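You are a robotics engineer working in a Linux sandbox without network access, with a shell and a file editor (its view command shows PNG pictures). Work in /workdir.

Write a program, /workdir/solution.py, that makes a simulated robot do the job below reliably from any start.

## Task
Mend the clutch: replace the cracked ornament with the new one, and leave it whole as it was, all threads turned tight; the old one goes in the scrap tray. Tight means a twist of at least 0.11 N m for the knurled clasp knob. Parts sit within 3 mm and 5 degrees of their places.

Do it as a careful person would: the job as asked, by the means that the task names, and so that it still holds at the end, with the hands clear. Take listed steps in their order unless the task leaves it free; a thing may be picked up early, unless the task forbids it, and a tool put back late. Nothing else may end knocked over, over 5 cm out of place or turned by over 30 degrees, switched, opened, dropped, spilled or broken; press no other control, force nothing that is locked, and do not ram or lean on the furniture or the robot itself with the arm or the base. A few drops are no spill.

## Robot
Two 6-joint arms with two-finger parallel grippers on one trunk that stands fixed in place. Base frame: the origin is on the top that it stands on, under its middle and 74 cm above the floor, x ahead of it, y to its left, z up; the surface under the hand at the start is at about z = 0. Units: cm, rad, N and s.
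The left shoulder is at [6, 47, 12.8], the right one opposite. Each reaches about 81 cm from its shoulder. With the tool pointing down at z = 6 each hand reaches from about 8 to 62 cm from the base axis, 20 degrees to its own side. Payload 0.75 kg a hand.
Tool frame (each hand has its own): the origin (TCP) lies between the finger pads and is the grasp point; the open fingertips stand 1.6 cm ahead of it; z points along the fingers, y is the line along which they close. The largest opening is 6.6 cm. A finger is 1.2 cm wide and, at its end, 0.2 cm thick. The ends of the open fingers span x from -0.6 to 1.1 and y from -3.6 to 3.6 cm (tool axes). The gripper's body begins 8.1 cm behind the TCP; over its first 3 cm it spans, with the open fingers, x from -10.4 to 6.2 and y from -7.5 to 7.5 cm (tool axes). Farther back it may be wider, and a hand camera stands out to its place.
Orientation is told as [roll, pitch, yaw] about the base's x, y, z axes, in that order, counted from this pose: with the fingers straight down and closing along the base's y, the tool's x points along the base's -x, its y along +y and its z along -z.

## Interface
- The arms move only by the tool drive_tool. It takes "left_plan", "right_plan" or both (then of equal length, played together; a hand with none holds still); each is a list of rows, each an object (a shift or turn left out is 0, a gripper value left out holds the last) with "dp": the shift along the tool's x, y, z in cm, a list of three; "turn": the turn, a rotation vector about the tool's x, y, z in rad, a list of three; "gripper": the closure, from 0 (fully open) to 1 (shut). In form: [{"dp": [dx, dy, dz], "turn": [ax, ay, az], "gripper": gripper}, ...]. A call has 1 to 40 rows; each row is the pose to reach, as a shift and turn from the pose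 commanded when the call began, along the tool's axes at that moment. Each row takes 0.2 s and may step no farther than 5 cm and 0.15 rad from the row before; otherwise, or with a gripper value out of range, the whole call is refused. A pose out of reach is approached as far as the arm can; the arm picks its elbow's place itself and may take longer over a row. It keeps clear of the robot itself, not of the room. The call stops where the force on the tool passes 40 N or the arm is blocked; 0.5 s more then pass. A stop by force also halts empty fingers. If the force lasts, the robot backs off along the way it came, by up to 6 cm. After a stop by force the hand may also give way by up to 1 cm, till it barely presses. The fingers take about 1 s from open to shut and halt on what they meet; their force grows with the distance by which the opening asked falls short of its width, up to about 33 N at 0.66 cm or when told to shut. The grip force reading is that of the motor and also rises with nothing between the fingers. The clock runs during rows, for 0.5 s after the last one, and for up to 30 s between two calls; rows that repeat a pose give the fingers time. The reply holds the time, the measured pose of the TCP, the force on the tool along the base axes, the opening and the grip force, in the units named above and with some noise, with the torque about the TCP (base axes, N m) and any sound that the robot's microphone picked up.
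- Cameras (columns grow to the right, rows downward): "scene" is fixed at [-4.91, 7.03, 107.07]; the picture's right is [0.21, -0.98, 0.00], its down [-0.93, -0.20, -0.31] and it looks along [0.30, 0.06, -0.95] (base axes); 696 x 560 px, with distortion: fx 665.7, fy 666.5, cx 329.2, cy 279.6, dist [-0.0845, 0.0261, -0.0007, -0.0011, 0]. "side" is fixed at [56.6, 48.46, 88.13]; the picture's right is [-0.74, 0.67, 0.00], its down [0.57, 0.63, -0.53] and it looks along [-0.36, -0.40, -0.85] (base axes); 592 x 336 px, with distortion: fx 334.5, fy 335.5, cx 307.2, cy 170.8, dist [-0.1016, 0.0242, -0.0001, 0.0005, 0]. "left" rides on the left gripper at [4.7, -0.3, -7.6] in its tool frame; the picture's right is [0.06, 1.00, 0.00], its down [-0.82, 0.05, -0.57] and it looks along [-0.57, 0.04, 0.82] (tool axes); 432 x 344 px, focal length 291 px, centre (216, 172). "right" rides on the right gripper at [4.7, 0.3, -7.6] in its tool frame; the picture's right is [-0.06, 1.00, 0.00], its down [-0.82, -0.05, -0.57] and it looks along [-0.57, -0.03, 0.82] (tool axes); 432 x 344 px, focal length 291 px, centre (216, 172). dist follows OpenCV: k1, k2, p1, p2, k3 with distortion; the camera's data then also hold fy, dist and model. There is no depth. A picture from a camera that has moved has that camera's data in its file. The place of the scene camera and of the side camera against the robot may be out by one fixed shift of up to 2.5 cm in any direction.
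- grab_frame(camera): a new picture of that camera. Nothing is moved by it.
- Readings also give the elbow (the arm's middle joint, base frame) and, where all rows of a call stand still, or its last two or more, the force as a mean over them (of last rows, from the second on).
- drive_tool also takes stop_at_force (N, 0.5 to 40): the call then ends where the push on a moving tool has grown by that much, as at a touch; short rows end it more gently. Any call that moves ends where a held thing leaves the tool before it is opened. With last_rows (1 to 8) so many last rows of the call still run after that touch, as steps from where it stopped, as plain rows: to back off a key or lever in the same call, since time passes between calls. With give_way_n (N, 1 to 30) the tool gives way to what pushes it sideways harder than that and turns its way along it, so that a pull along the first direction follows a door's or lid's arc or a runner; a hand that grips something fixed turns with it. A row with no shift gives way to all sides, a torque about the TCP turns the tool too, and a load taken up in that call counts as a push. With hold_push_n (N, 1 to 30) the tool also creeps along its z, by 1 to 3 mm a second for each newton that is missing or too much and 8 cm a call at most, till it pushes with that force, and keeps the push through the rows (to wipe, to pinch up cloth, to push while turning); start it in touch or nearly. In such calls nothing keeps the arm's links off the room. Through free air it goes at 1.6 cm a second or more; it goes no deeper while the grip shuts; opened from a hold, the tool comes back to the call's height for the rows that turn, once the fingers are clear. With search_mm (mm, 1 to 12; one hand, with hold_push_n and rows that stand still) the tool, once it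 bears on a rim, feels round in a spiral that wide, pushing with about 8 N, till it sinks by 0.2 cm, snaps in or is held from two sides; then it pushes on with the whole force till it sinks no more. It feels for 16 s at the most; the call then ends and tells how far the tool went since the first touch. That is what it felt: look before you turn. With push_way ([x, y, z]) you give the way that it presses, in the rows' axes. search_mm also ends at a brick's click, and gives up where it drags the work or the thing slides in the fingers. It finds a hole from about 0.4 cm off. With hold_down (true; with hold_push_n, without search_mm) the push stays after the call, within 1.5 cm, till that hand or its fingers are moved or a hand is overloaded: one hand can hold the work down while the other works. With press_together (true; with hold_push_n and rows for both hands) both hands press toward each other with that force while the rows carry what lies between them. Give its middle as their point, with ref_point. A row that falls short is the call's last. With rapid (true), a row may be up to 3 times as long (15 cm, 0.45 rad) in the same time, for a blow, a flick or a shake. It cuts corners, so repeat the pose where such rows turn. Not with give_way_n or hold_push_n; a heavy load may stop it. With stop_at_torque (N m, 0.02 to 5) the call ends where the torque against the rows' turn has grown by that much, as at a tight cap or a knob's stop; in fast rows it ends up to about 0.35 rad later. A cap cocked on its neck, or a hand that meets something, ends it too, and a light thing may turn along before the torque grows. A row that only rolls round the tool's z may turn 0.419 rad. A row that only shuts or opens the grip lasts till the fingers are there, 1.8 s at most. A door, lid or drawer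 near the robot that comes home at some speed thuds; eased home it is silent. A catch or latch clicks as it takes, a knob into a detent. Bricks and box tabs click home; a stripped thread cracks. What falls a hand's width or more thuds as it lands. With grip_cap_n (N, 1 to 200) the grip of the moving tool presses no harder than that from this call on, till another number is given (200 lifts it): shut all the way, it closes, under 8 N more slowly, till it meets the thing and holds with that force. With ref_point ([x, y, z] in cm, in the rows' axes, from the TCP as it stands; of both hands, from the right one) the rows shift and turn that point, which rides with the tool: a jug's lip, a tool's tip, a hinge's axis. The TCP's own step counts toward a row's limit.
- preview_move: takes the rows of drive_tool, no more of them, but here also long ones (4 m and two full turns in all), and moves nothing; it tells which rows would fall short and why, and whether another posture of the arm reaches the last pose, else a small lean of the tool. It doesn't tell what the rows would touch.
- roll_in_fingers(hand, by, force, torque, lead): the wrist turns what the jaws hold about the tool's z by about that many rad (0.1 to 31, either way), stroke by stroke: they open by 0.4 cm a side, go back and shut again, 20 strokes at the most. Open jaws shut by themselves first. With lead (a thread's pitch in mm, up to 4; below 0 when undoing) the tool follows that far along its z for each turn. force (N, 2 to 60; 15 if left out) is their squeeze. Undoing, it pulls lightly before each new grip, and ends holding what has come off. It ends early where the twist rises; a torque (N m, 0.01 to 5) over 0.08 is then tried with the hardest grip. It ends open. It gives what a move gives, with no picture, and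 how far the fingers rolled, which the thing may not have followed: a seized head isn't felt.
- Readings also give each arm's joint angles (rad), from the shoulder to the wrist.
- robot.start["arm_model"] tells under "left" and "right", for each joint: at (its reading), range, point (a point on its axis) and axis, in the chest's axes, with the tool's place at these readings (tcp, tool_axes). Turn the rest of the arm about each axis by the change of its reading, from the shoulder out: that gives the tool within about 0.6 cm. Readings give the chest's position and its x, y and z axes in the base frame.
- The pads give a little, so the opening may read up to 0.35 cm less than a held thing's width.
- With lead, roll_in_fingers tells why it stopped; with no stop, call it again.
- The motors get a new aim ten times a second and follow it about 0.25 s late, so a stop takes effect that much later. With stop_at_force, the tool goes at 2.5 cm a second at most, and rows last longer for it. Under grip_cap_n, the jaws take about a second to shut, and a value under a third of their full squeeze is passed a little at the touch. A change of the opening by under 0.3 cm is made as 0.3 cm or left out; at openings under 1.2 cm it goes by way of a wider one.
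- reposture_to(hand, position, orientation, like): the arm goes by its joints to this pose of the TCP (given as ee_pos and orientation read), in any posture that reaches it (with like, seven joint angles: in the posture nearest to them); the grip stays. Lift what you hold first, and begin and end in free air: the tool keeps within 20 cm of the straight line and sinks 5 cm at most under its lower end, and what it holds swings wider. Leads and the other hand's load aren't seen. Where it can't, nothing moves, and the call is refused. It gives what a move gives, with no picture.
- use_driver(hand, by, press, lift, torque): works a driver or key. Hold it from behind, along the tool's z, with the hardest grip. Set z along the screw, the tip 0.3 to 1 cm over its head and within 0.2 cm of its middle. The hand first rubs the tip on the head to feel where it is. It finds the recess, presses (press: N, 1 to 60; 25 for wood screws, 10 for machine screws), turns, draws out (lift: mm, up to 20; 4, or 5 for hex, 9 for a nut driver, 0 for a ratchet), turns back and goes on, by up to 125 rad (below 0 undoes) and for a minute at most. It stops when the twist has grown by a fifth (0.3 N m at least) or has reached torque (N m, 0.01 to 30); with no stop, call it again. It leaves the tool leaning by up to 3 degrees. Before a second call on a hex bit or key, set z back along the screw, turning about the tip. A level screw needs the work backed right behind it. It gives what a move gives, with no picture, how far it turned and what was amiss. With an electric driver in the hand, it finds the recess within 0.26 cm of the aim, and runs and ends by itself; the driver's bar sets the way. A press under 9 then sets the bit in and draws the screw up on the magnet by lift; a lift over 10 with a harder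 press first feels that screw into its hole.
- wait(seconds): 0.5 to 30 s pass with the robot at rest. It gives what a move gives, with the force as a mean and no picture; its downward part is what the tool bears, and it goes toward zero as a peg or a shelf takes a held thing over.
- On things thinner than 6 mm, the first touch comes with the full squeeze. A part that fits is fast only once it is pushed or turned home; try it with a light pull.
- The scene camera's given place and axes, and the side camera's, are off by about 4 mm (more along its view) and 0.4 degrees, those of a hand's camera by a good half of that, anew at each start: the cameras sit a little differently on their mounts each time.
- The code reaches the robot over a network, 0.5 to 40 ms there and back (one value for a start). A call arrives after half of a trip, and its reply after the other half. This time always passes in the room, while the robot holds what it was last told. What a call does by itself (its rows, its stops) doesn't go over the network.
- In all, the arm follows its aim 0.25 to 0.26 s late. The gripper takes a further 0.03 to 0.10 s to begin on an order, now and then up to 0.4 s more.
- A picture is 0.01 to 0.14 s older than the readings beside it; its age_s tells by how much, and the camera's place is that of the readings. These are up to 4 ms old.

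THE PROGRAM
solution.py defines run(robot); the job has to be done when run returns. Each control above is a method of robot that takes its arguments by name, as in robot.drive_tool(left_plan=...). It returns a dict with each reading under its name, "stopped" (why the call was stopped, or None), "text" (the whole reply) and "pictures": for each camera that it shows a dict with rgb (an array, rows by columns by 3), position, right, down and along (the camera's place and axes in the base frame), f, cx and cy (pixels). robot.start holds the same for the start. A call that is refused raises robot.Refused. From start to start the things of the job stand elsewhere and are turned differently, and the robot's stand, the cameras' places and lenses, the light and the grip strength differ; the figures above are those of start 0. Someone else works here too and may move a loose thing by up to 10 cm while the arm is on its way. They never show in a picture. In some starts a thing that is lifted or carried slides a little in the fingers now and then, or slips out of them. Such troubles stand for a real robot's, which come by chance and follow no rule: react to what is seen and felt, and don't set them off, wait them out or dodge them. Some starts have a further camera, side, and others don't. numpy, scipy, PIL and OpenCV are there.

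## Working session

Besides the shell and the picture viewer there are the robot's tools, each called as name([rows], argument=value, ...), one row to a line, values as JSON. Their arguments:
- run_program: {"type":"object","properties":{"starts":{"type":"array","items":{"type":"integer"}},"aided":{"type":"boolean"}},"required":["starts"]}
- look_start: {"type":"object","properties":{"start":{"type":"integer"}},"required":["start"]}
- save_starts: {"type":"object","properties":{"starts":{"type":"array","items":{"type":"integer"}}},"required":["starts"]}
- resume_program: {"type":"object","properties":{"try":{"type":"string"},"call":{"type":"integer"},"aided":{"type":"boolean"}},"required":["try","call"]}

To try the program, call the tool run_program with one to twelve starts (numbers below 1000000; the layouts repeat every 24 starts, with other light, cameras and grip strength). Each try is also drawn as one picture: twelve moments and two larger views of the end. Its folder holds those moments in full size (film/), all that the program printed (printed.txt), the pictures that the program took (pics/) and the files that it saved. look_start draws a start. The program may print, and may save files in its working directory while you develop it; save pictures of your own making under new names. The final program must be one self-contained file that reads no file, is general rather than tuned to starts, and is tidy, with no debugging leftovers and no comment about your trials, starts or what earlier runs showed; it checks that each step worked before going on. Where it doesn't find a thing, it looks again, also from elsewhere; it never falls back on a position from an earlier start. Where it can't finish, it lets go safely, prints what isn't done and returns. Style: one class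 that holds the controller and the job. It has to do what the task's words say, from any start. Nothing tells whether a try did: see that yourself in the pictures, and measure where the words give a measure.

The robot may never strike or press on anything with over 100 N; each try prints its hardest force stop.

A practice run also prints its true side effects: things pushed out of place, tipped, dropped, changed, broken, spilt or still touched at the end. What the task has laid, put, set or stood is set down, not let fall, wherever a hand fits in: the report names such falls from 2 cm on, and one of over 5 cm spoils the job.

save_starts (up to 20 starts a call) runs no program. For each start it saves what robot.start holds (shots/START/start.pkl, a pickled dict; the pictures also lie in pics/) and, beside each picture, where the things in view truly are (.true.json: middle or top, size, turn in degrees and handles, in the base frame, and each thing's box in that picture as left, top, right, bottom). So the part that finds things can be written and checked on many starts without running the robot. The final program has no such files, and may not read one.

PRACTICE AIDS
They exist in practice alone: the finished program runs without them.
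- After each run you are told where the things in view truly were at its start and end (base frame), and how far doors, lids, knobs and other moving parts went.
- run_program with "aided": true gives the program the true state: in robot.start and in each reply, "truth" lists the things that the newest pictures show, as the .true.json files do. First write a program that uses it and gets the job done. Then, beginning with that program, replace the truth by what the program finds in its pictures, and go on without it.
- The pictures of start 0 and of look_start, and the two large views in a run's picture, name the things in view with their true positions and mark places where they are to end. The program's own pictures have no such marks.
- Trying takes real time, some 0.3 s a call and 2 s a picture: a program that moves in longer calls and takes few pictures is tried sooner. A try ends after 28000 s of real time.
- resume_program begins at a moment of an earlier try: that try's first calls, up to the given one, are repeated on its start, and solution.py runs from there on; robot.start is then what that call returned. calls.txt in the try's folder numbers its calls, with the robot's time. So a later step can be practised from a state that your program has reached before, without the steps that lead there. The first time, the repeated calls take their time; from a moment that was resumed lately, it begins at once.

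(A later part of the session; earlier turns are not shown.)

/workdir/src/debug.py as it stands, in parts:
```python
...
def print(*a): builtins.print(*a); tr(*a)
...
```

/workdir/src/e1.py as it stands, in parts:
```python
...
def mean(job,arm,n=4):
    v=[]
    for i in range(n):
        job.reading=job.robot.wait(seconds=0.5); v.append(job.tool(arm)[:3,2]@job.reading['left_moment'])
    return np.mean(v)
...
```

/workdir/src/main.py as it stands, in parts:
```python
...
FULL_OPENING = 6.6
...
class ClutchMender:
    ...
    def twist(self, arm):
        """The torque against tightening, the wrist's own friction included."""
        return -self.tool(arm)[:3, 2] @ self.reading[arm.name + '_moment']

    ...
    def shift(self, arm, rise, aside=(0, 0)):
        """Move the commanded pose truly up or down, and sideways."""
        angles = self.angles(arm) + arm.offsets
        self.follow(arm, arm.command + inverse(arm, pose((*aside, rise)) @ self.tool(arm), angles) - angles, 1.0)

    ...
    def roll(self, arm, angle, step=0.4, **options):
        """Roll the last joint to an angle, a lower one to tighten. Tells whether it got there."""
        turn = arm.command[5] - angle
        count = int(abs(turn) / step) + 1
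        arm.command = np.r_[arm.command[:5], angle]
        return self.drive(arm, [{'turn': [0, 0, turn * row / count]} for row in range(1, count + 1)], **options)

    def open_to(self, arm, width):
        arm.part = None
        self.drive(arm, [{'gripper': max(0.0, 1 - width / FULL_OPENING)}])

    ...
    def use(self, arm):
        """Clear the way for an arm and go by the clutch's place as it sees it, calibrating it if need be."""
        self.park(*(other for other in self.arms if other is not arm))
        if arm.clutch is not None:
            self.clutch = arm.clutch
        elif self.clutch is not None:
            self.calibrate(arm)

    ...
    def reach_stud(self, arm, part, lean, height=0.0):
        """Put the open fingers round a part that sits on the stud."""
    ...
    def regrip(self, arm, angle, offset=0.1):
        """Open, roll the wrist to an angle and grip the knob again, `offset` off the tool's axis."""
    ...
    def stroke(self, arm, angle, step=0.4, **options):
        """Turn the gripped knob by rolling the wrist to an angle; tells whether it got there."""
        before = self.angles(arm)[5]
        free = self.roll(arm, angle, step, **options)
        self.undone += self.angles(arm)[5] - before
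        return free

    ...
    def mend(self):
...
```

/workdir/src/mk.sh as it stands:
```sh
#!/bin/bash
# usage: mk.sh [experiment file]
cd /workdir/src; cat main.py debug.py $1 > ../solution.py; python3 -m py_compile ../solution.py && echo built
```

```bash
cd /workdir; cat > src/e11.py <<'EOF'

# practice only: after the job, measure the twist that it takes to undo the knob again
def experiment(job):
    job.mend()
    arm, knob = job.turner, job.knob
    job.undone = 0.0
    job.use(arm); job.reach_stud(arm, knob, 0, 0)
    job.open_to(arm, knob.width + 1.6)
    job.roll(arm, -1.0)
    drag = np.mean([job.roll(arm, -1.0 + 0.05 * count) * job.twist(arm) for count in range(1, 7)])
    job.regrip(arm, arm.command[5], 0.3)
    y0 = job.robot.truth['knurled clasp knob']['yaw']; out = []
    for _ in range(20):
        job.stroke(arm, arm.command[5] + 0.05)
        out.append(f"{(job.robot.truth['knurled clasp knob']['yaw'] - y0 + 180) % 360 - 180:.0f}:{drag - job.twist(arm):.2f}")
    print('UNDO drag', round(drag, 2), ' '.join(out))
    job.open_to(arm, FULL_OPENING); job.shift(arm, 4)
EOF
src/mk.sh e11.py
```

```text
built
```

run_program(starts=[412,409,422,431], aided=true)

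```text
start 412: the program ran to its end; ended at 546 s after 466 calls; force stops 0; side effects: none; picture: runs/068_start412/film.png
truly, at the start (base frame, cm): ornament middle [43.3, -4.9, 1.0], turned -160.0 degrees; knurled clasp knob middle [24.0, 5.0, 15.1], turned -90.0 degrees; cracked ornament middle [24.0, 5.0, 13.1], turned -90.0 degrees; scrap tray top [34.9, 27.1, 0.4], turned -70.0 degrees; scrap tray middle [34.9, 27.1, 1.3], turned -70.0 degrees; box clutch middle [24.0, 5.0, 8.0], turned -90.0 degrees; leaflet middle [64.4, 10.1, 13.3], turned -95.0 degrees
truly, at the end (base frame, cm): ornament middle [23.9, 5.1, 13.1], turned 180.0 degrees; knurled clasp knob middle [23.9, 5.1, 15.1], turned 160.0 degrees; cracked ornament middle [34.5, 26.7, 1.4], turned -107.0 degrees; scrap tray top [34.9, 27.1, 0.4], turned -70.0 degrees; box clutch middle [23.9, 5.1, 8.0], turned -90.0 degrees; scrap tray middle [34.9, 27.1, 1.3], turned -70.0 degrees; leaflet middle [64.4, 10.1, 13.3], turned -95.0 degrees
      [394-408 t492] tighten(left,1.00) -> 0.23
The clutch is mended.
UNDO drag -0.1 1:0.19 4:0.16 7:0.09 9:0.12 12:0.11 15:0.06 18:0.02 21:0.06 24:0.03 27:0.06 30:0.01 33:0.03 35:-0.00 38:0.02 41:0.04 44:0.06 47:0.03 50:0.01 52:0.02 55:0.02
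real 477 cpu 27 sim 546.1

start 409: the program ran to its end; ended at 509 s after 438 calls; force stops 0; side effects: none; picture: runs/068_start409/film.png
truly, at the start (base frame, cm): ornament middle [25.2, -13.5, 1.0], turned -37.0 degrees; knurled clasp knob middle [14.0, 5.0, 15.1], turned -90.0 degrees; cracked ornament middle [14.0, 5.0, 13.1], turned -90.0 degrees; scrap tray top [22.6, 26.1, 0.4], turned -96.0 degrees; leaflet middle [47.4, 16.1, 13.3], turned -76.0 degrees; box clutch middle [14.0, 5.0, 8.0], turned -90.0 degrees; scrap tray middle [22.6, 26.1, 1.3], turned -96.0 degrees; repair ticket middle [50.4, -28.0, 3.1], turned -90.0 degrees
truly, at the end (base frame, cm): ornament middle [13.9, 5.1, 13.1], turned -124.0 degrees; knurled clasp knob middle [13.9, 5.0, 15.1], turned 127.0 degrees; cracked ornament middle [22.5, 26.0, 1.4], turned 41.0 degrees; scrap tray top [22.6, 26.1, 0.4], turned -96.0 degrees; box clutch middle [13.9, 5.0, 8.0], turned -90.0 degrees; scrap tray middle [22.6, 26.1, 1.3], turned -96.0 degrees; leaflet middle [47.4, 16.1, 13.3], turned -76.0 degrees; repair ticket middle [50.4, -28.0, 3.1], turned -90.0 degrees
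      [367-382 t456] tighten(left,1.00) -> 0.28
The clutch is mended.
UNDO drag -0.07 2:0.22 5:0.18 8:0.16 11:0.08 14:0.06 16:0.05 19:0.04 22:0.04 25:0.04 28:0.03 31:0.01 34:0.00 37:0.03 40:-0.00 42:0.04 45:-0.02 48:0.01 51:0.01 54:0.05 57:0.01
real 449 cpu 26 sim 509.5

start 422: the program ran to its end; ended at 526 s after 443 calls; force stops 0; side effects: none; picture: runs/068_start422/film.png
truly, at the start (base frame, cm): ornament middle [17.5, -3.0, 1.0], turned -149.0 degrees; knurled clasp knob middle [29.0, 0.0, 15.1], turned -90.0 degrees; cracked ornament middle [29.0, 0.0, 13.1], turned -90.0 degrees; scrap tray top [22.8, 34.3, 0.4], turned -97.0 degrees; box clutch middle [29.0, 0.0, 8.0], turned -90.0 degrees; scrap tray middle [22.8, 34.3, 1.3], turned -97.0 degrees; leaflet middle [64.4, 3.3, 13.3], turned -83.0 degrees
truly, at the end (base frame, cm): ornament middle [29.0, -0.1, 13.1], turned 52.0 degrees; knurled clasp knob middle [29.0, 0.0, 15.1], turned -170.0 degrees; cracked ornament middle [23.1, 34.3, 1.4], turned -136.0 degrees; scrap tray top [22.8, 34.3, 0.4], turned -97.0 degrees; box clutch middle [29.0, 0.0, 8.0], turned -90.0 degrees; scrap tray middle [22.8, 34.3, 1.3], turned -97.0 degrees; leaflet middle [64.4, 3.3, 13.3], turned -83.0 degrees
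      [362-380 t468] tighten(right,1.00) -> 0.29
The clutch is mended.
UNDO drag -0.08 0:0.03 0:0.01 1:0.09 1:0.26 4:0.27 7:0.18 10:0.16 13:0.15 16:0.09 19:0.14 22:0.06 24:0.03 27:0.02 30:0.01 33:0.00 36:0.03 39:0.03 42:0.00 45:0.02 48:0.03
real 468 cpu 27 sim 526.0

start 431: the program ran to its end; ended at 562 s after 504 calls; force stops 0; side effects: none; picture: runs/068_start431/film.png
truly, at the start (base frame, cm): ornament middle [40.5, -1.1, 1.0], turned -132.0 degrees; knurled clasp knob middle [29.0, 0.0, 15.1], turned -90.0 degrees; cracked ornament middle [29.0, 0.0, 13.1], turned -90.0 degrees; scrap tray top [31.4, 30.8, 0.4], turned -72.0 degrees; scrap tray middle [31.4, 30.8, 1.3], turned -72.0 degrees; box clutch middle [29.0, 0.0, 8.0], turned -90.0 degrees; leaflet middle [65.1, 11.3, 13.3], turned -100.0 degrees
truly, at the end (base frame, cm): ornament middle [28.9, -0.1, 13.1], turned -120.0 degrees; knurled clasp knob middle [28.9, -0.1, 15.1], turned 105.0 degrees; cracked ornament middle [30.6, 30.7, 1.4], turned -114.0 degrees; scrap tray top [31.4, 30.8, 0.4], turned -72.0 degrees; box clutch middle [28.9, -0.1, 8.0], turned -90.0 degrees; scrap tray middle [31.4, 30.8, 1.3], turned -72.0 degrees; leaflet middle [65.1, 11.3, 13.3], turned -100.0 degrees
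      [397-414 t482] tighten(left,1.00) -> 0.19
      [423-441 t504] tighten(left,1.17) -> 0.28
The clutch is mended.
UNDO drag -0.07 1:0.21 1:0.13 1:0.12 1:0.20 1:0.20 1:0.30 4:0.19 7:0.22 9:0.15 12:0.15 15:0.16 18:0.03 21:0.06 24:0.02 27:0.06 30:0.02 33:0.04 35:0.01 39:0.02 41:-0.00
real 481 cpu 32 sim 562.0
```

```bash
cd /workdir; cp src/main.py solution.py; cmp solution.py runs/067_start431/solution.py && echo same; python3 - <<'EOF'
import ast,re,collections,tokenize
s=open('solution.py').read(); t=ast.parse(s)
words=collections.Counter(re.findall(r'[A-Za-z_]\w*',s))
names=[n.name for n in ast.walk(t) if isinstance(n,(ast.FunctionDef,ast.ClassDef))]
names+=[a.asname or a.name for n in ast.walk(t) if isinstance(n,(ast.Import,ast.ImportFrom)) for a in n.names]
names+=[x.id for n in t.body if isinstance(n,ast.Assign) for g in n.targets for x in ast.walk(g) if isinstance(x,ast.Name)]
print('unused:',[n for n in names if words[n]<2])
print('classes:',[n.name for n in ast.walk(t) if isinstance(n,ast.ClassDef)], 'lines', s.count('\n'))
print(re.findall(r'\b(open\(|pickle|truth|debug|TODO|sleep)',s))
for tok in tokenize.generate_tokens(open('solution.py').readline):
    if tok.type==tokenize.COMMENT and '----' not in tok.string: print(tok.start[0],tok.string)
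EOF
grep -n "print(" solution.py
```

```text
same
unused: ['run', '__init__']
classes: ['ClutchMender'] lines 1556
[]
17 # The clutch, in its own frame: x along it, z up its stud, the origin on the plate at the stud's foot.
28 # The loose parts are solids of revolution, 2 cm high: (radius, height) about their middles.
37 # The gripper, in the tool frame: the outline of a shut finger as the camera sees it, and boxes round the hand.
49 # Colours, as ranges of log(green / red), log(blue / green) and log(brightness), less those of the table.
257 # the new ornament has a pale fringe
260 # the clutch has a thin gold trim
534 # the arms are mirror images
546 # Readings
578 # Moving
593 # it may only have slid a little
670 # the joints' friction takes up the first steps
703 # the fingers may be late
709 # Planning
725 # it leans away
871 # Seeing from afar
956 # Seeing from close by
963 # they may stand against the dark floor
1096 # the ground tells its distance better than its outline does
1150 # Handling
1210 # on its rim: roll it on toward its foot
1217 # one that does not stand may roll
1230 # it may have rolled against something
1306 # the stones line up in each of these ways
1337 # Turning the knob
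1386 # each grip meets the knob's facets in another way
1397 # The job
1418 # the last stroke ends with this good view
1429 # no stroke is to end just where the thread does
1443 # one try at setting it down properly
1498 # the thread is not known to have taken it
1524:                print(f'{trouble}.')
1531:                print(f'{trouble}.')
1545:                print(f'Could not {steps[0][0]}: {trouble}.')
1552:        print('Not done: ' + '; '.join(name for name, _ in steps) + '.' if steps else 'The clutch is mended.')
```

run_program(starts=[482,483,486,487,488,489,490,492,493,495,496,497])

```text
start 482: the program ran to its end; ended at 484 s after 430 calls; force stops 0; side effects: none; picture: runs/069_start482/film.png
truly, at the start (base frame, cm): ornament middle [40.6, -7.9, 1.0], turned 121.0 degrees; knurled clasp knob middle [29.0, 0.0, 15.1], turned -90.0 degrees; cracked ornament middle [29.0, 0.0, 13.1], turned -90.0 degrees; scrap tray top [28.3, 34.4, 0.4], turned -128.0 degrees; box clutch middle [29.0, 0.0, 8.0], turned -90.0 degrees; scrap tray middle [28.3, 34.4, 1.3], turned -128.0 degrees; leaflet middle [60.1, -3.4, 13.3], turned -75.0 degrees
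truly, at the end (base frame, cm): ornament middle [29.0, -0.1, 13.1], turned 89.0 degrees; knurled clasp knob middle [29.0, 0.0, 15.1], turned -68.0 degrees; cracked ornament middle [29.3, 32.9, 1.4], turned -127.0 degrees; scrap tray top [28.4, 34.4, 0.4], turned -128.0 degrees; scrap tray middle [28.4, 34.4, 1.3], turned -128.0 degrees
The clutch is mended.

start 483: the program ran to its end; ended at 574 s after 465 calls; force stops 0; side effects: none; picture: runs/069_start483/film.png
truly, at the start (base frame, cm): ornament middle [38.7, 0.3, 1.0], turned -6.0 degrees; knurled clasp knob middle [29.0, 5.0, 15.1], turned -90.0 degrees; cracked ornament middle [29.0, 5.0, 13.1], turned -90.0 degrees; scrap tray top [22.2, 28.2, 0.4], turned -68.0 degrees; box clutch middle [29.0, 5.0, 8.0], turned -90.0 degrees; scrap tray middle [22.2, 28.2, 1.3], turned -68.0 degrees; leaflet middle [61.2, 11.6, 13.3], turned -98.0 degrees
truly, at the end (base frame, cm): ornament middle [28.9, 5.0, 13.1], turned 0.0 degrees; knurled clasp knob middle [29.0, 5.0, 15.1], turned -27.0 degrees; cracked ornament middle [22.7, 28.0, 1.4], turned -129.0 degrees; scrap tray top [22.2, 28.2, 0.4], turned -68.0 degrees; scrap tray middle [22.2, 28.2, 1.3], turned -68.0 degrees
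Could not screw the knob on tight: the knob slipped out of the fingers.
The clutch is mended.

start 486: the program ran to its end; ended at 485 s after 394 calls; force stops 0; side effects: none; picture: runs/069_start486/film.png
truly, at the start (base frame, cm): ornament middle [16.6, -20.5, 1.0], turned 36.0 degrees; knurled clasp knob middle [24.0, 0.0, 15.1], turned -90.0 degrees; cracked ornament middle [24.0, 0.0, 13.1], turned -90.0 degrees; scrap tray top [17.6, 25.8, 0.4], turned -79.0 degrees; box clutch middle [24.0, 0.0, 8.0], turned -90.0 degrees; scrap tray middle [17.6, 25.8, 1.3], turned -79.0 degrees; leaflet middle [67.1, 0.7, 13.3], turned -93.0 degrees
truly, at the end (base frame, cm): ornament middle [24.0, 0.1, 13.1], turned -30.0 degrees; knurled clasp knob middle [24.0, 0.1, 15.1], turned 72.0 degrees; cracked ornament middle [18.3, 25.8, 1.4], turned -116.0 degrees; scrap tray top [17.6, 25.8, 0.4], turned -79.0 degrees; scrap tray middle [17.6, 25.8, 1.3], turned -79.0 degrees; repair ticket middle [60.4, -33.0, 3.1], turned -90.0 degrees
The clutch is mended.

start 487: the program ran to its end; ended at 421 s after 341 calls; force stops 0; side effects: none; picture: runs/069_start487/film.png
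truly, at the start (base frame, cm): ornament middle [27.1, 11.7, 1.0], turned -75.0 degrees; knurled clasp knob middle [11.0, 10.0, 15.1], turned 90.0 degrees; cracked ornament middle [11.0, 10.0, 13.1], turned 90.0 degrees; scrap tray top [19.7, -13.3, 0.4], turned 90.0 degrees; box clutch middle [11.0, 10.0, 8.0], turned 90.0 degrees
truly, at the end (base frame, cm): ornament middle [11.0, 10.1, 13.1], turned -37.0 degrees; knurled clasp knob middle [11.0, 10.1, 15.1], turned -69.0 degrees; cracked ornament middle [19.5, -12.6, 1.4], turned 4.0 degrees; scrap tray top [19.3, -12.8, 0.4], turned 90.0 degrees; scrap tray middle [19.3, -12.8, 1.3], turned 90.0 degrees; box clutch middle [11.0, 10.1, 8.0], turned 89.0 degrees
The clutch is mended.

start 488: the program ran to its end; ended at 443 s after 350 calls; force stops 0; side effects: none; picture: runs/069_start488/film.png
truly, at the start (base frame, cm): ornament middle [20.5, -18.1, 1.0], turned 101.0 degrees; knurled clasp knob middle [29.0, -5.0, 15.1], turned -90.0 degrees; cracked ornament middle [29.0, -5.0, 13.1], turned -90.0 degrees; scrap tray top [40.9, 22.8, 0.4], turned -60.0 degrees; box clutch middle [29.0, -5.0, 8.0], turned -90.0 degrees; scrap tray middle [40.9, 22.8, 1.3], turned -60.0 degrees
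truly, at the end (base frame, cm): ornament middle [29.0, -5.1, 13.1], turned 91.0 degrees; knurled clasp knob middle [29.0, -5.1, 15.1], turned -67.0 degrees; cracked ornament middle [41.9, 21.9, 1.4], turned -107.0 degrees; scrap tray top [40.9, 22.8, 0.4], turned -60.0 degrees; scrap tray middle [40.9, 22.8, 1.3], turned -60.0 degrees
The clutch is mended.

start 489: the program ran to its end; ended at 611 s after 474 calls; force stops 0; side effects: none; picture: runs/069_start489/film.png
truly, at the start (base frame, cm): ornament middle [18.8, -4.8, 1.0], turned 50.0 degrees; knurled clasp knob middle [29.0, 0.0, 15.1], turned -90.0 degrees; cracked ornament middle [29.0, 0.0, 13.1], turned -90.0 degrees; scrap tray top [38.7, 32.8, 0.4], turned -83.0 degrees; box clutch middle [29.0, 0.0, 8.0], turned -90.0 degrees; scrap tray middle [38.7, 32.8, 1.3], turned -83.0 degrees
truly, at the end (base frame, cm): ornament middle [28.9, -0.1, 13.1], turned -121.0 degrees; knurled clasp knob middle [28.9, -0.1, 15.1], turned 142.0 degrees; cracked ornament middle [39.2, 31.8, 1.4], turned -133.0 degrees; scrap tray top [38.7, 32.8, 0.4], turned -83.0 degrees; scrap tray middle [38.7, 32.8, 1.3], turned -83.0 degrees
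Could not take the knob off: the knob slipped out of the fingers.
Could not screw the knob on tight: the knob slipped out of the fingers.
The clutch is mended.

start 490: the program ran to its end; ended at 485 s after 406 calls; force stops 0; side effects: none; picture: runs/069_start490/film.png
truly, at the start (base frame, cm): ornament middle [43.3, 0.7, 1.0], turned -177.0 degrees; knurled clasp knob middle [29.0, 10.0, 15.1], turned -90.0 degrees; cracked ornament middle [29.0, 10.0, 13.1], turned -90.0 degrees; scrap tray top [24.4, 36.5, 0.4], turned -84.0 degrees; scrap tray middle [24.4, 36.5, 1.3], turned -84.0 degrees; leaflet middle [63.1, 21.6, 13.3], turned -79.0 degrees; box clutch middle [29.0, 10.0, 8.0], turned -90.0 degrees
truly, at the end (base frame, cm): ornament middle [29.0, 10.1, 13.1], turned -180.0 degrees; knurled clasp knob middle [28.9, 10.0, 15.1], turned 46.0 degrees; cracked ornament middle [24.2, 35.9, 1.4], turned -114.0 degrees; scrap tray top [24.4, 36.5, 0.4], turned -84.0 degrees; scrap tray middle [24.4, 36.5, 1.3], turned -84.0 degrees; box clutch middle [28.9, 10.0, 8.0], turned -90.0 degrees
Could not fit the new ornament: the new ornament is not where it was.
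The clutch is mended.

start 492: the program ran to its end; ended at 448 s after 370 calls; force stops 0; side effects: none; picture: runs/069_start492/film.png
truly, at the start (base frame, cm): ornament middle [15.7, -19.0, 1.0], turned 71.0 degrees; knurled clasp knob middle [29.0, 0.0, 15.1], turned -90.0 degrees; cracked ornament middle [29.0, 0.0, 13.1], turned -90.0 degrees; scrap tray top [21.6, 22.2, 0.4], turned -93.0 degrees; box clutch middle [29.0, 0.0, 8.0], turned -90.0 degrees; scrap tray middle [21.6, 22.2, 1.3], turned -93.0 degrees; leaflet middle [66.4, -2.2, 13.3], turned -92.0 degrees
truly, at the end (base frame, cm): ornament middle [28.9, 0.1, 13.1], turned -1.0 degrees; knurled clasp knob middle [28.9, 0.1, 15.1], turned 74.0 degrees; cracked ornament middle [22.2, 21.8, 1.4], turned -137.0 degrees; scrap tray top [21.6, 22.2, 0.4], turned -93.0 degrees; scrap tray middle [21.6, 22.2, 1.3], turned -93.0 degrees
The clutch is mended.

start 493: the program ran to its end; ended at 463 s after 374 calls; force stops 0; side effects: none; picture: runs/069_start493/film.png
truly, at the start (base frame, cm): ornament middle [6.4, -16.5, 1.0], turned -71.0 degrees; knurled clasp knob middle [24.0, -10.0, 15.1], turned -90.0 degrees; cracked ornament middle [24.0, -10.0, 13.1], turned -90.0 degrees; scrap tray top [39.6, 17.4, 0.4], turned -72.0 degrees; box clutch middle [24.0, -10.0, 8.0], turned -90.0 degrees; scrap tray middle [39.6, 17.4, 1.3], turned -72.0 degrees; leaflet middle [62.3, -1.1, 13.3], turned -92.0 degrees; repair ticket middle [60.4, -43.0, 3.1], turned -90.0 degrees
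truly, at the end (base frame, cm): ornament middle [24.1, -10.1, 13.1], turned -151.0 degrees; knurled clasp knob middle [24.0, -10.1, 15.1], turned -65.0 degrees; cracked ornament middle [39.9, 16.5, 1.4], turned -76.0 degrees; scrap tray top [39.2, 17.9, 0.4], turned -71.0 degrees; box clutch middle [24.0, -10.1, 8.0], turned -91.0 degrees; scrap tray middle [39.2, 17.9, 1.3], turned -71.0 degrees; repair ticket middle [60.4, -43.0, 3.1], turned -90.0 degrees
The clutch is mended.

start 495: the program ran to its end; ended at 451 s after 382 calls; force stops 0; side effects: none; picture: runs/069_start495/film.png
truly, at the start (base frame, cm): ornament middle [24.2, 23.3, 1.0], turned 167.0 degrees; knurled clasp knob middle [11.0, 10.0, 15.1], turned 90.0 degrees; cracked ornament middle [11.0, 10.0, 13.1], turned 90.0 degrees; scrap tray top [18.4, -19.5, 0.4], turned 57.0 degrees; box clutch middle [11.0, 10.0, 8.0], turned 90.0 degrees; scrap tray middle [18.4, -19.5, 1.3], turned 57.0 degrees
truly, at the end (base frame, cm): ornament middle [11.1, 10.1, 13.1], turned -150.0 degrees; knurled clasp knob middle [11.0, 10.1, 15.1], turned -83.0 degrees; cracked ornament middle [19.2, -18.5, 1.4], turned 89.0 degrees; scrap tray top [18.4, -19.5, 0.4], turned 57.0 degrees; scrap tray middle [18.4, -19.5, 1.3], turned 57.0 degrees; box clutch middle [11.0, 10.1, 8.0], turned 90.0 degrees
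The clutch is mended.

start 496: the program ran to its end; ended at 558 s after 484 calls; force stops 0; side effects: none; picture: runs/069_start496/film.png
truly, at the start (base frame, cm): ornament middle [33.0, -17.1, 1.0], turned -160.0 degrees; knurled clasp knob middle [29.0, 0.0, 15.1], turned -90.0 degrees; cracked ornament middle [29.0, 0.0, 13.1], turned -90.0 degrees; scrap tray top [22.0, 22.8, 0.4], turned -79.0 degrees; box clutch middle [29.0, 0.0, 8.0], turned -90.0 degrees; scrap tray middle [22.0, 22.8, 1.3], turned -79.0 degrees; leaflet middle [58.2, 1.6, 13.3], turned -71.0 degrees
truly, at the end (base frame, cm): ornament middle [28.9, 0.0, 13.1], turned 154.0 degrees; knurled clasp knob middle [29.0, 0.0, 15.1], turned -79.0 degrees; cracked ornament middle [24.0, 22.2, 1.4], turned -133.0 degrees; scrap tray top [22.3, 23.6, 0.4], turned -79.0 degrees; scrap tray middle [22.3, 23.6, 1.3], turned -79.0 degrees
Could not fit the new ornament: the new ornament is not where it was.
The clutch is mended.

start 497: the program ran to its end; ended at 461 s after 370 calls; force stops 0; side effects: none; picture: runs/069_start497/film.png
truly, at the start (base frame, cm): ornament middle [21.2, 8.9, 1.0], turned 57.0 degrees; knurled clasp knob middle [11.0, 10.0, 15.1], turned 90.0 degrees; cracked ornament middle [11.0, 10.0, 13.1], turned 90.0 degrees; scrap tray top [1.6, -13.6, 0.4], turned 89.0 degrees
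truly, at the end (base frame, cm): ornament middle [11.1, 10.0, 13.1], turned 91.0 degrees; knurled clasp knob middle [11.0, 10.0, 15.1], turned -108.0 degrees; cracked ornament middle [1.5, -12.8, 1.4], turned 120.0 degrees; scrap tray top [1.6, -13.6, 0.4], turned 89.0 degrees; box clutch middle [11.0, 10.0, 8.0], turned 89.0 degrees
Could not fit the new ornament: the new ornament is not where it was.
The clutch is mended.
```

run_program(starts=[498,501,502])

```text
start 498: the program ran to its end; ended at 487 s after 400 calls; force stops 0; side effects: none; picture: runs/070_start498/film.png
truly, at the start (base frame, cm): ornament middle [33.5, -11.4, 1.0], turned 124.0 degrees; knurled clasp knob middle [24.0, 0.0, 15.1], turned -90.0 degrees; cracked ornament middle [24.0, 0.0, 13.1], turned -90.0 degrees; scrap tray top [40.6, 17.2, 0.4], turned -60.0 degrees; box clutch middle [24.0, 0.0, 8.0], turned -90.0 degrees; scrap tray middle [40.6, 17.2, 1.3], turned -60.0 degrees; leaflet middle [62.2, 7.4, 13.3], turned -93.0 degrees
truly, at the end (base frame, cm): ornament middle [23.9, 0.1, 13.1], turned 121.0 degrees; knurled clasp knob middle [24.0, 0.1, 15.1], turned 10.0 degrees; cracked ornament middle [41.4, 17.7, 1.4], turned -99.0 degrees; scrap tray top [40.6, 17.2, 0.4], turned -60.0 degrees; scrap tray middle [40.6, 17.2, 1.3], turned -60.0 degrees; repair ticket middle [60.4, -33.0, 3.1], turned -90.0 degrees
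Could not screw the knob on tight: the knob is not where it was.
The clutch is mended.

start 501: the program ran to its end; ended at 451 s after 382 calls; force stops 0; side effects: none; picture: runs/070_start501/film.png
truly, at the start (base frame, cm): ornament middle [22.1, -19.7, 1.0], turned -97.0 degrees; knurled clasp knob middle [29.0, 0.0, 15.1], turned -90.0 degrees; cracked ornament middle [29.0, 0.0, 13.1], turned -90.0 degrees; scrap tray top [39.4, 22.3, 0.4], turned -101.0 degrees; box clutch middle [29.0, 0.0, 8.0], turned -90.0 degrees; scrap tray middle [39.4, 22.3, 1.3], turned -101.0 degrees; leaflet middle [61.3, 6.3, 13.3], turned -79.0 degrees
truly, at the end (base frame, cm): ornament middle [29.0, 0.0, 13.1], turned -152.0 degrees; knurled clasp knob middle [29.0, 0.1, 15.1], turned 67.0 degrees; cracked ornament middle [38.9, 21.7, 1.4], turned -133.0 degrees; scrap tray top [39.4, 22.3, 0.4], turned -101.0 degrees; scrap tray middle [39.4, 22.3, 1.3], turned -101.0 degrees
The clutch is mended.

start 502: the program ran to its end; ended at 522 s after 437 calls; force stops 0; side effects: none; picture: runs/070_start502/film.png
truly, at the start (base frame, cm): ornament middle [35.2, -7.8, 1.0], turned 77.0 degrees; knurled clasp knob middle [24.0, -5.0, 15.1], turned -90.0 degrees; cracked ornament middle [24.0, -5.0, 13.1], turned -90.0 degrees; scrap tray top [30.8, 27.5, 0.4], turned -92.0 degrees; box clutch middle [24.0, -5.0, 8.0], turned -90.0 degrees; scrap tray middle [30.8, 27.5, 1.3], turned -92.0 degrees; leaflet middle [57.5, 5.8, 13.3], turned -78.0 degrees
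truly, at the end (base frame, cm): ornament middle [23.9, -5.1, 13.1], turned 25.0 degrees; knurled clasp knob middle [24.0, -5.1, 15.1], turned -55.0 degrees; cracked ornament middle [31.3, 26.2, 1.4], turned -106.0 degrees; scrap tray top [30.8, 27.5, 0.4], turned -92.0 degrees; scrap tray middle [30.8, 27.5, 1.3], turned -92.0 degrees; repair ticket middle [60.4, -38.0, 3.1], turned -90.0 degrees; box clutch middle [24.0, -5.1, 8.0], turned -90.0 degrees
The clutch is mended.
```

View /workdir/runs/069_start489/film.png

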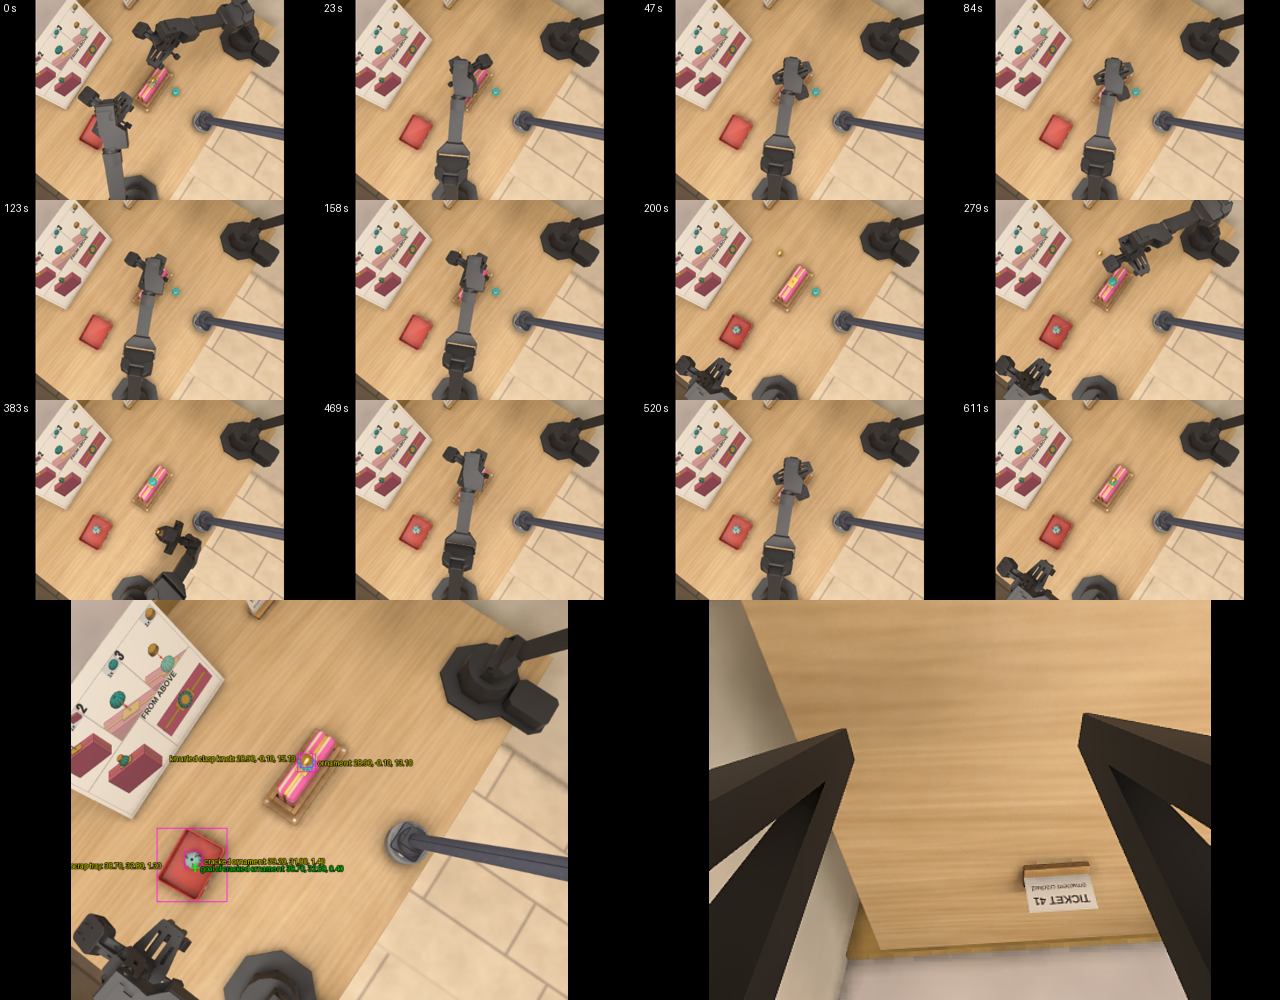

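```bash
cd /workdir; python3 - <<'EOF'
import cv2,glob,numpy as np
ims=[]
for d in sorted(glob.glob('runs/069_*')):
    f=sorted([p for p in glob.glob(d+'/pics/*.png') if 'left' in p or 'right' in p],key=lambda p:int(p.split('/')[-1].split('_')[0]))[-1]
    im=cv2.resize(cv2.imread(f),(324,258),interpolation=cv2.INTER_AREA); cv2.putText(im,d[-3:],(3,16),0,0.6,(255,0,0),2); ims.append(im)
cv2.imwrite('/tmp/m.png',np.vstack([np.hstack(ims[i:i+4]) for i in range(0,12,4)]))
EOF
grep -c "slipped" runs/067_*/printed.txt runs/069_*/printed.txt runs/070_*/printed.txt | grep -v ":0"; cat runs/067_*/printed.txt runs/069_*/printed.txt runs/070_*/printed.txt | sort | uniq -c; cmp solution.py src/main.py && echo final
```

```text
runs/067_start436/printed.txt:1
runs/067_start460/printed.txt:1
runs/069_start483/printed.txt:1
runs/069_start489/printed.txt:2
      1 Could not fit the new ornament: the new ornament and the stud are not made out.
      3 Could not fit the new ornament: the new ornament is not where it was.
      1 Could not screw the knob on tight: the knob is not where it was.
      3 Could not screw the knob on tight: the knob slipped out of the fingers.
      2 Could not take the knob off: the knob slipped out of the fingers.
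     27 The clutch is mended.
final
```

View /tmp/m.png

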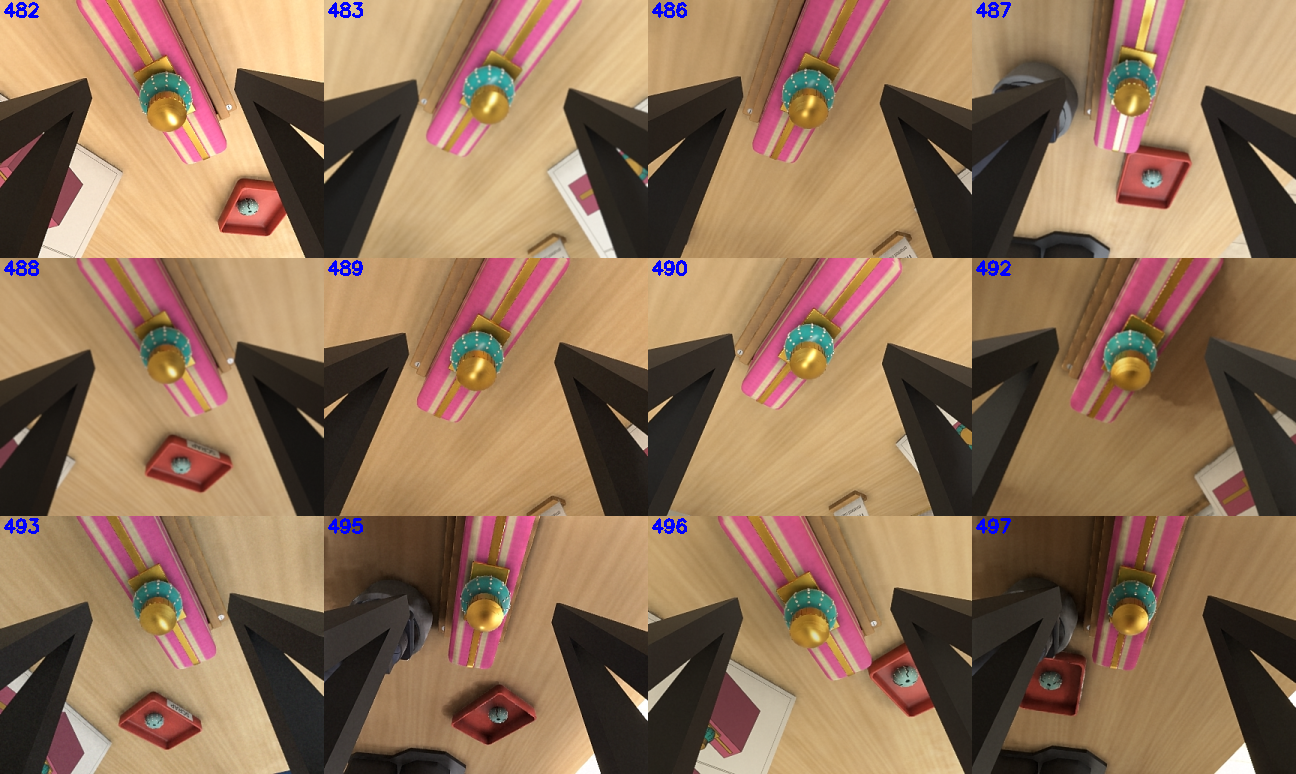

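```bash
cd /workdir && cmp solution.py src/main_v23.py && echo "solution.py == v23" && python3 -c "import ast;t=ast.parse(open('solution.py').read());print('classes:',[n.name for n in t.body if isinstance(n,ast.ClassDef)],'functions:',[n.name for n in t.body if isinstance(n,ast.FunctionDef)])" && wc -l solution.py && (grep -nE "open\(|truth|imread|imwrite|pickle|np\.load|np\.save" solution.py || echo "no file access, no use of truth")
```

```text
solution.py == v23
classes: ['ClutchMender'] functions: ['pose', 'nudged', 'raised', 'turn_of', 'apply', 'spread', 'hand_pose', 'resting_poses', 'box_distance', 'chain', 'forward', 'inverse', 'bearing', 'slack', 'posture', 'line', 'camera_pose', 'project', 'sample', 'channels', 'colour_gains', 'overhead', 'coloured', 'disc', 'depth', 'printed', 'patches', 'match', 'clutch_pattern', 'tray_pattern', 'clutch_on', 'tray_on', 'edge', 'grazing', 'clutch_edges', 'hidden', 'circle', 'part_edges', 'hole_contrast', 'finger', 'finger_edges', 'refine', 'fit_edges', 'stones', 'specks', 'fit_stones', 'run']
1556 solution.py
no file access, no use of truth
```

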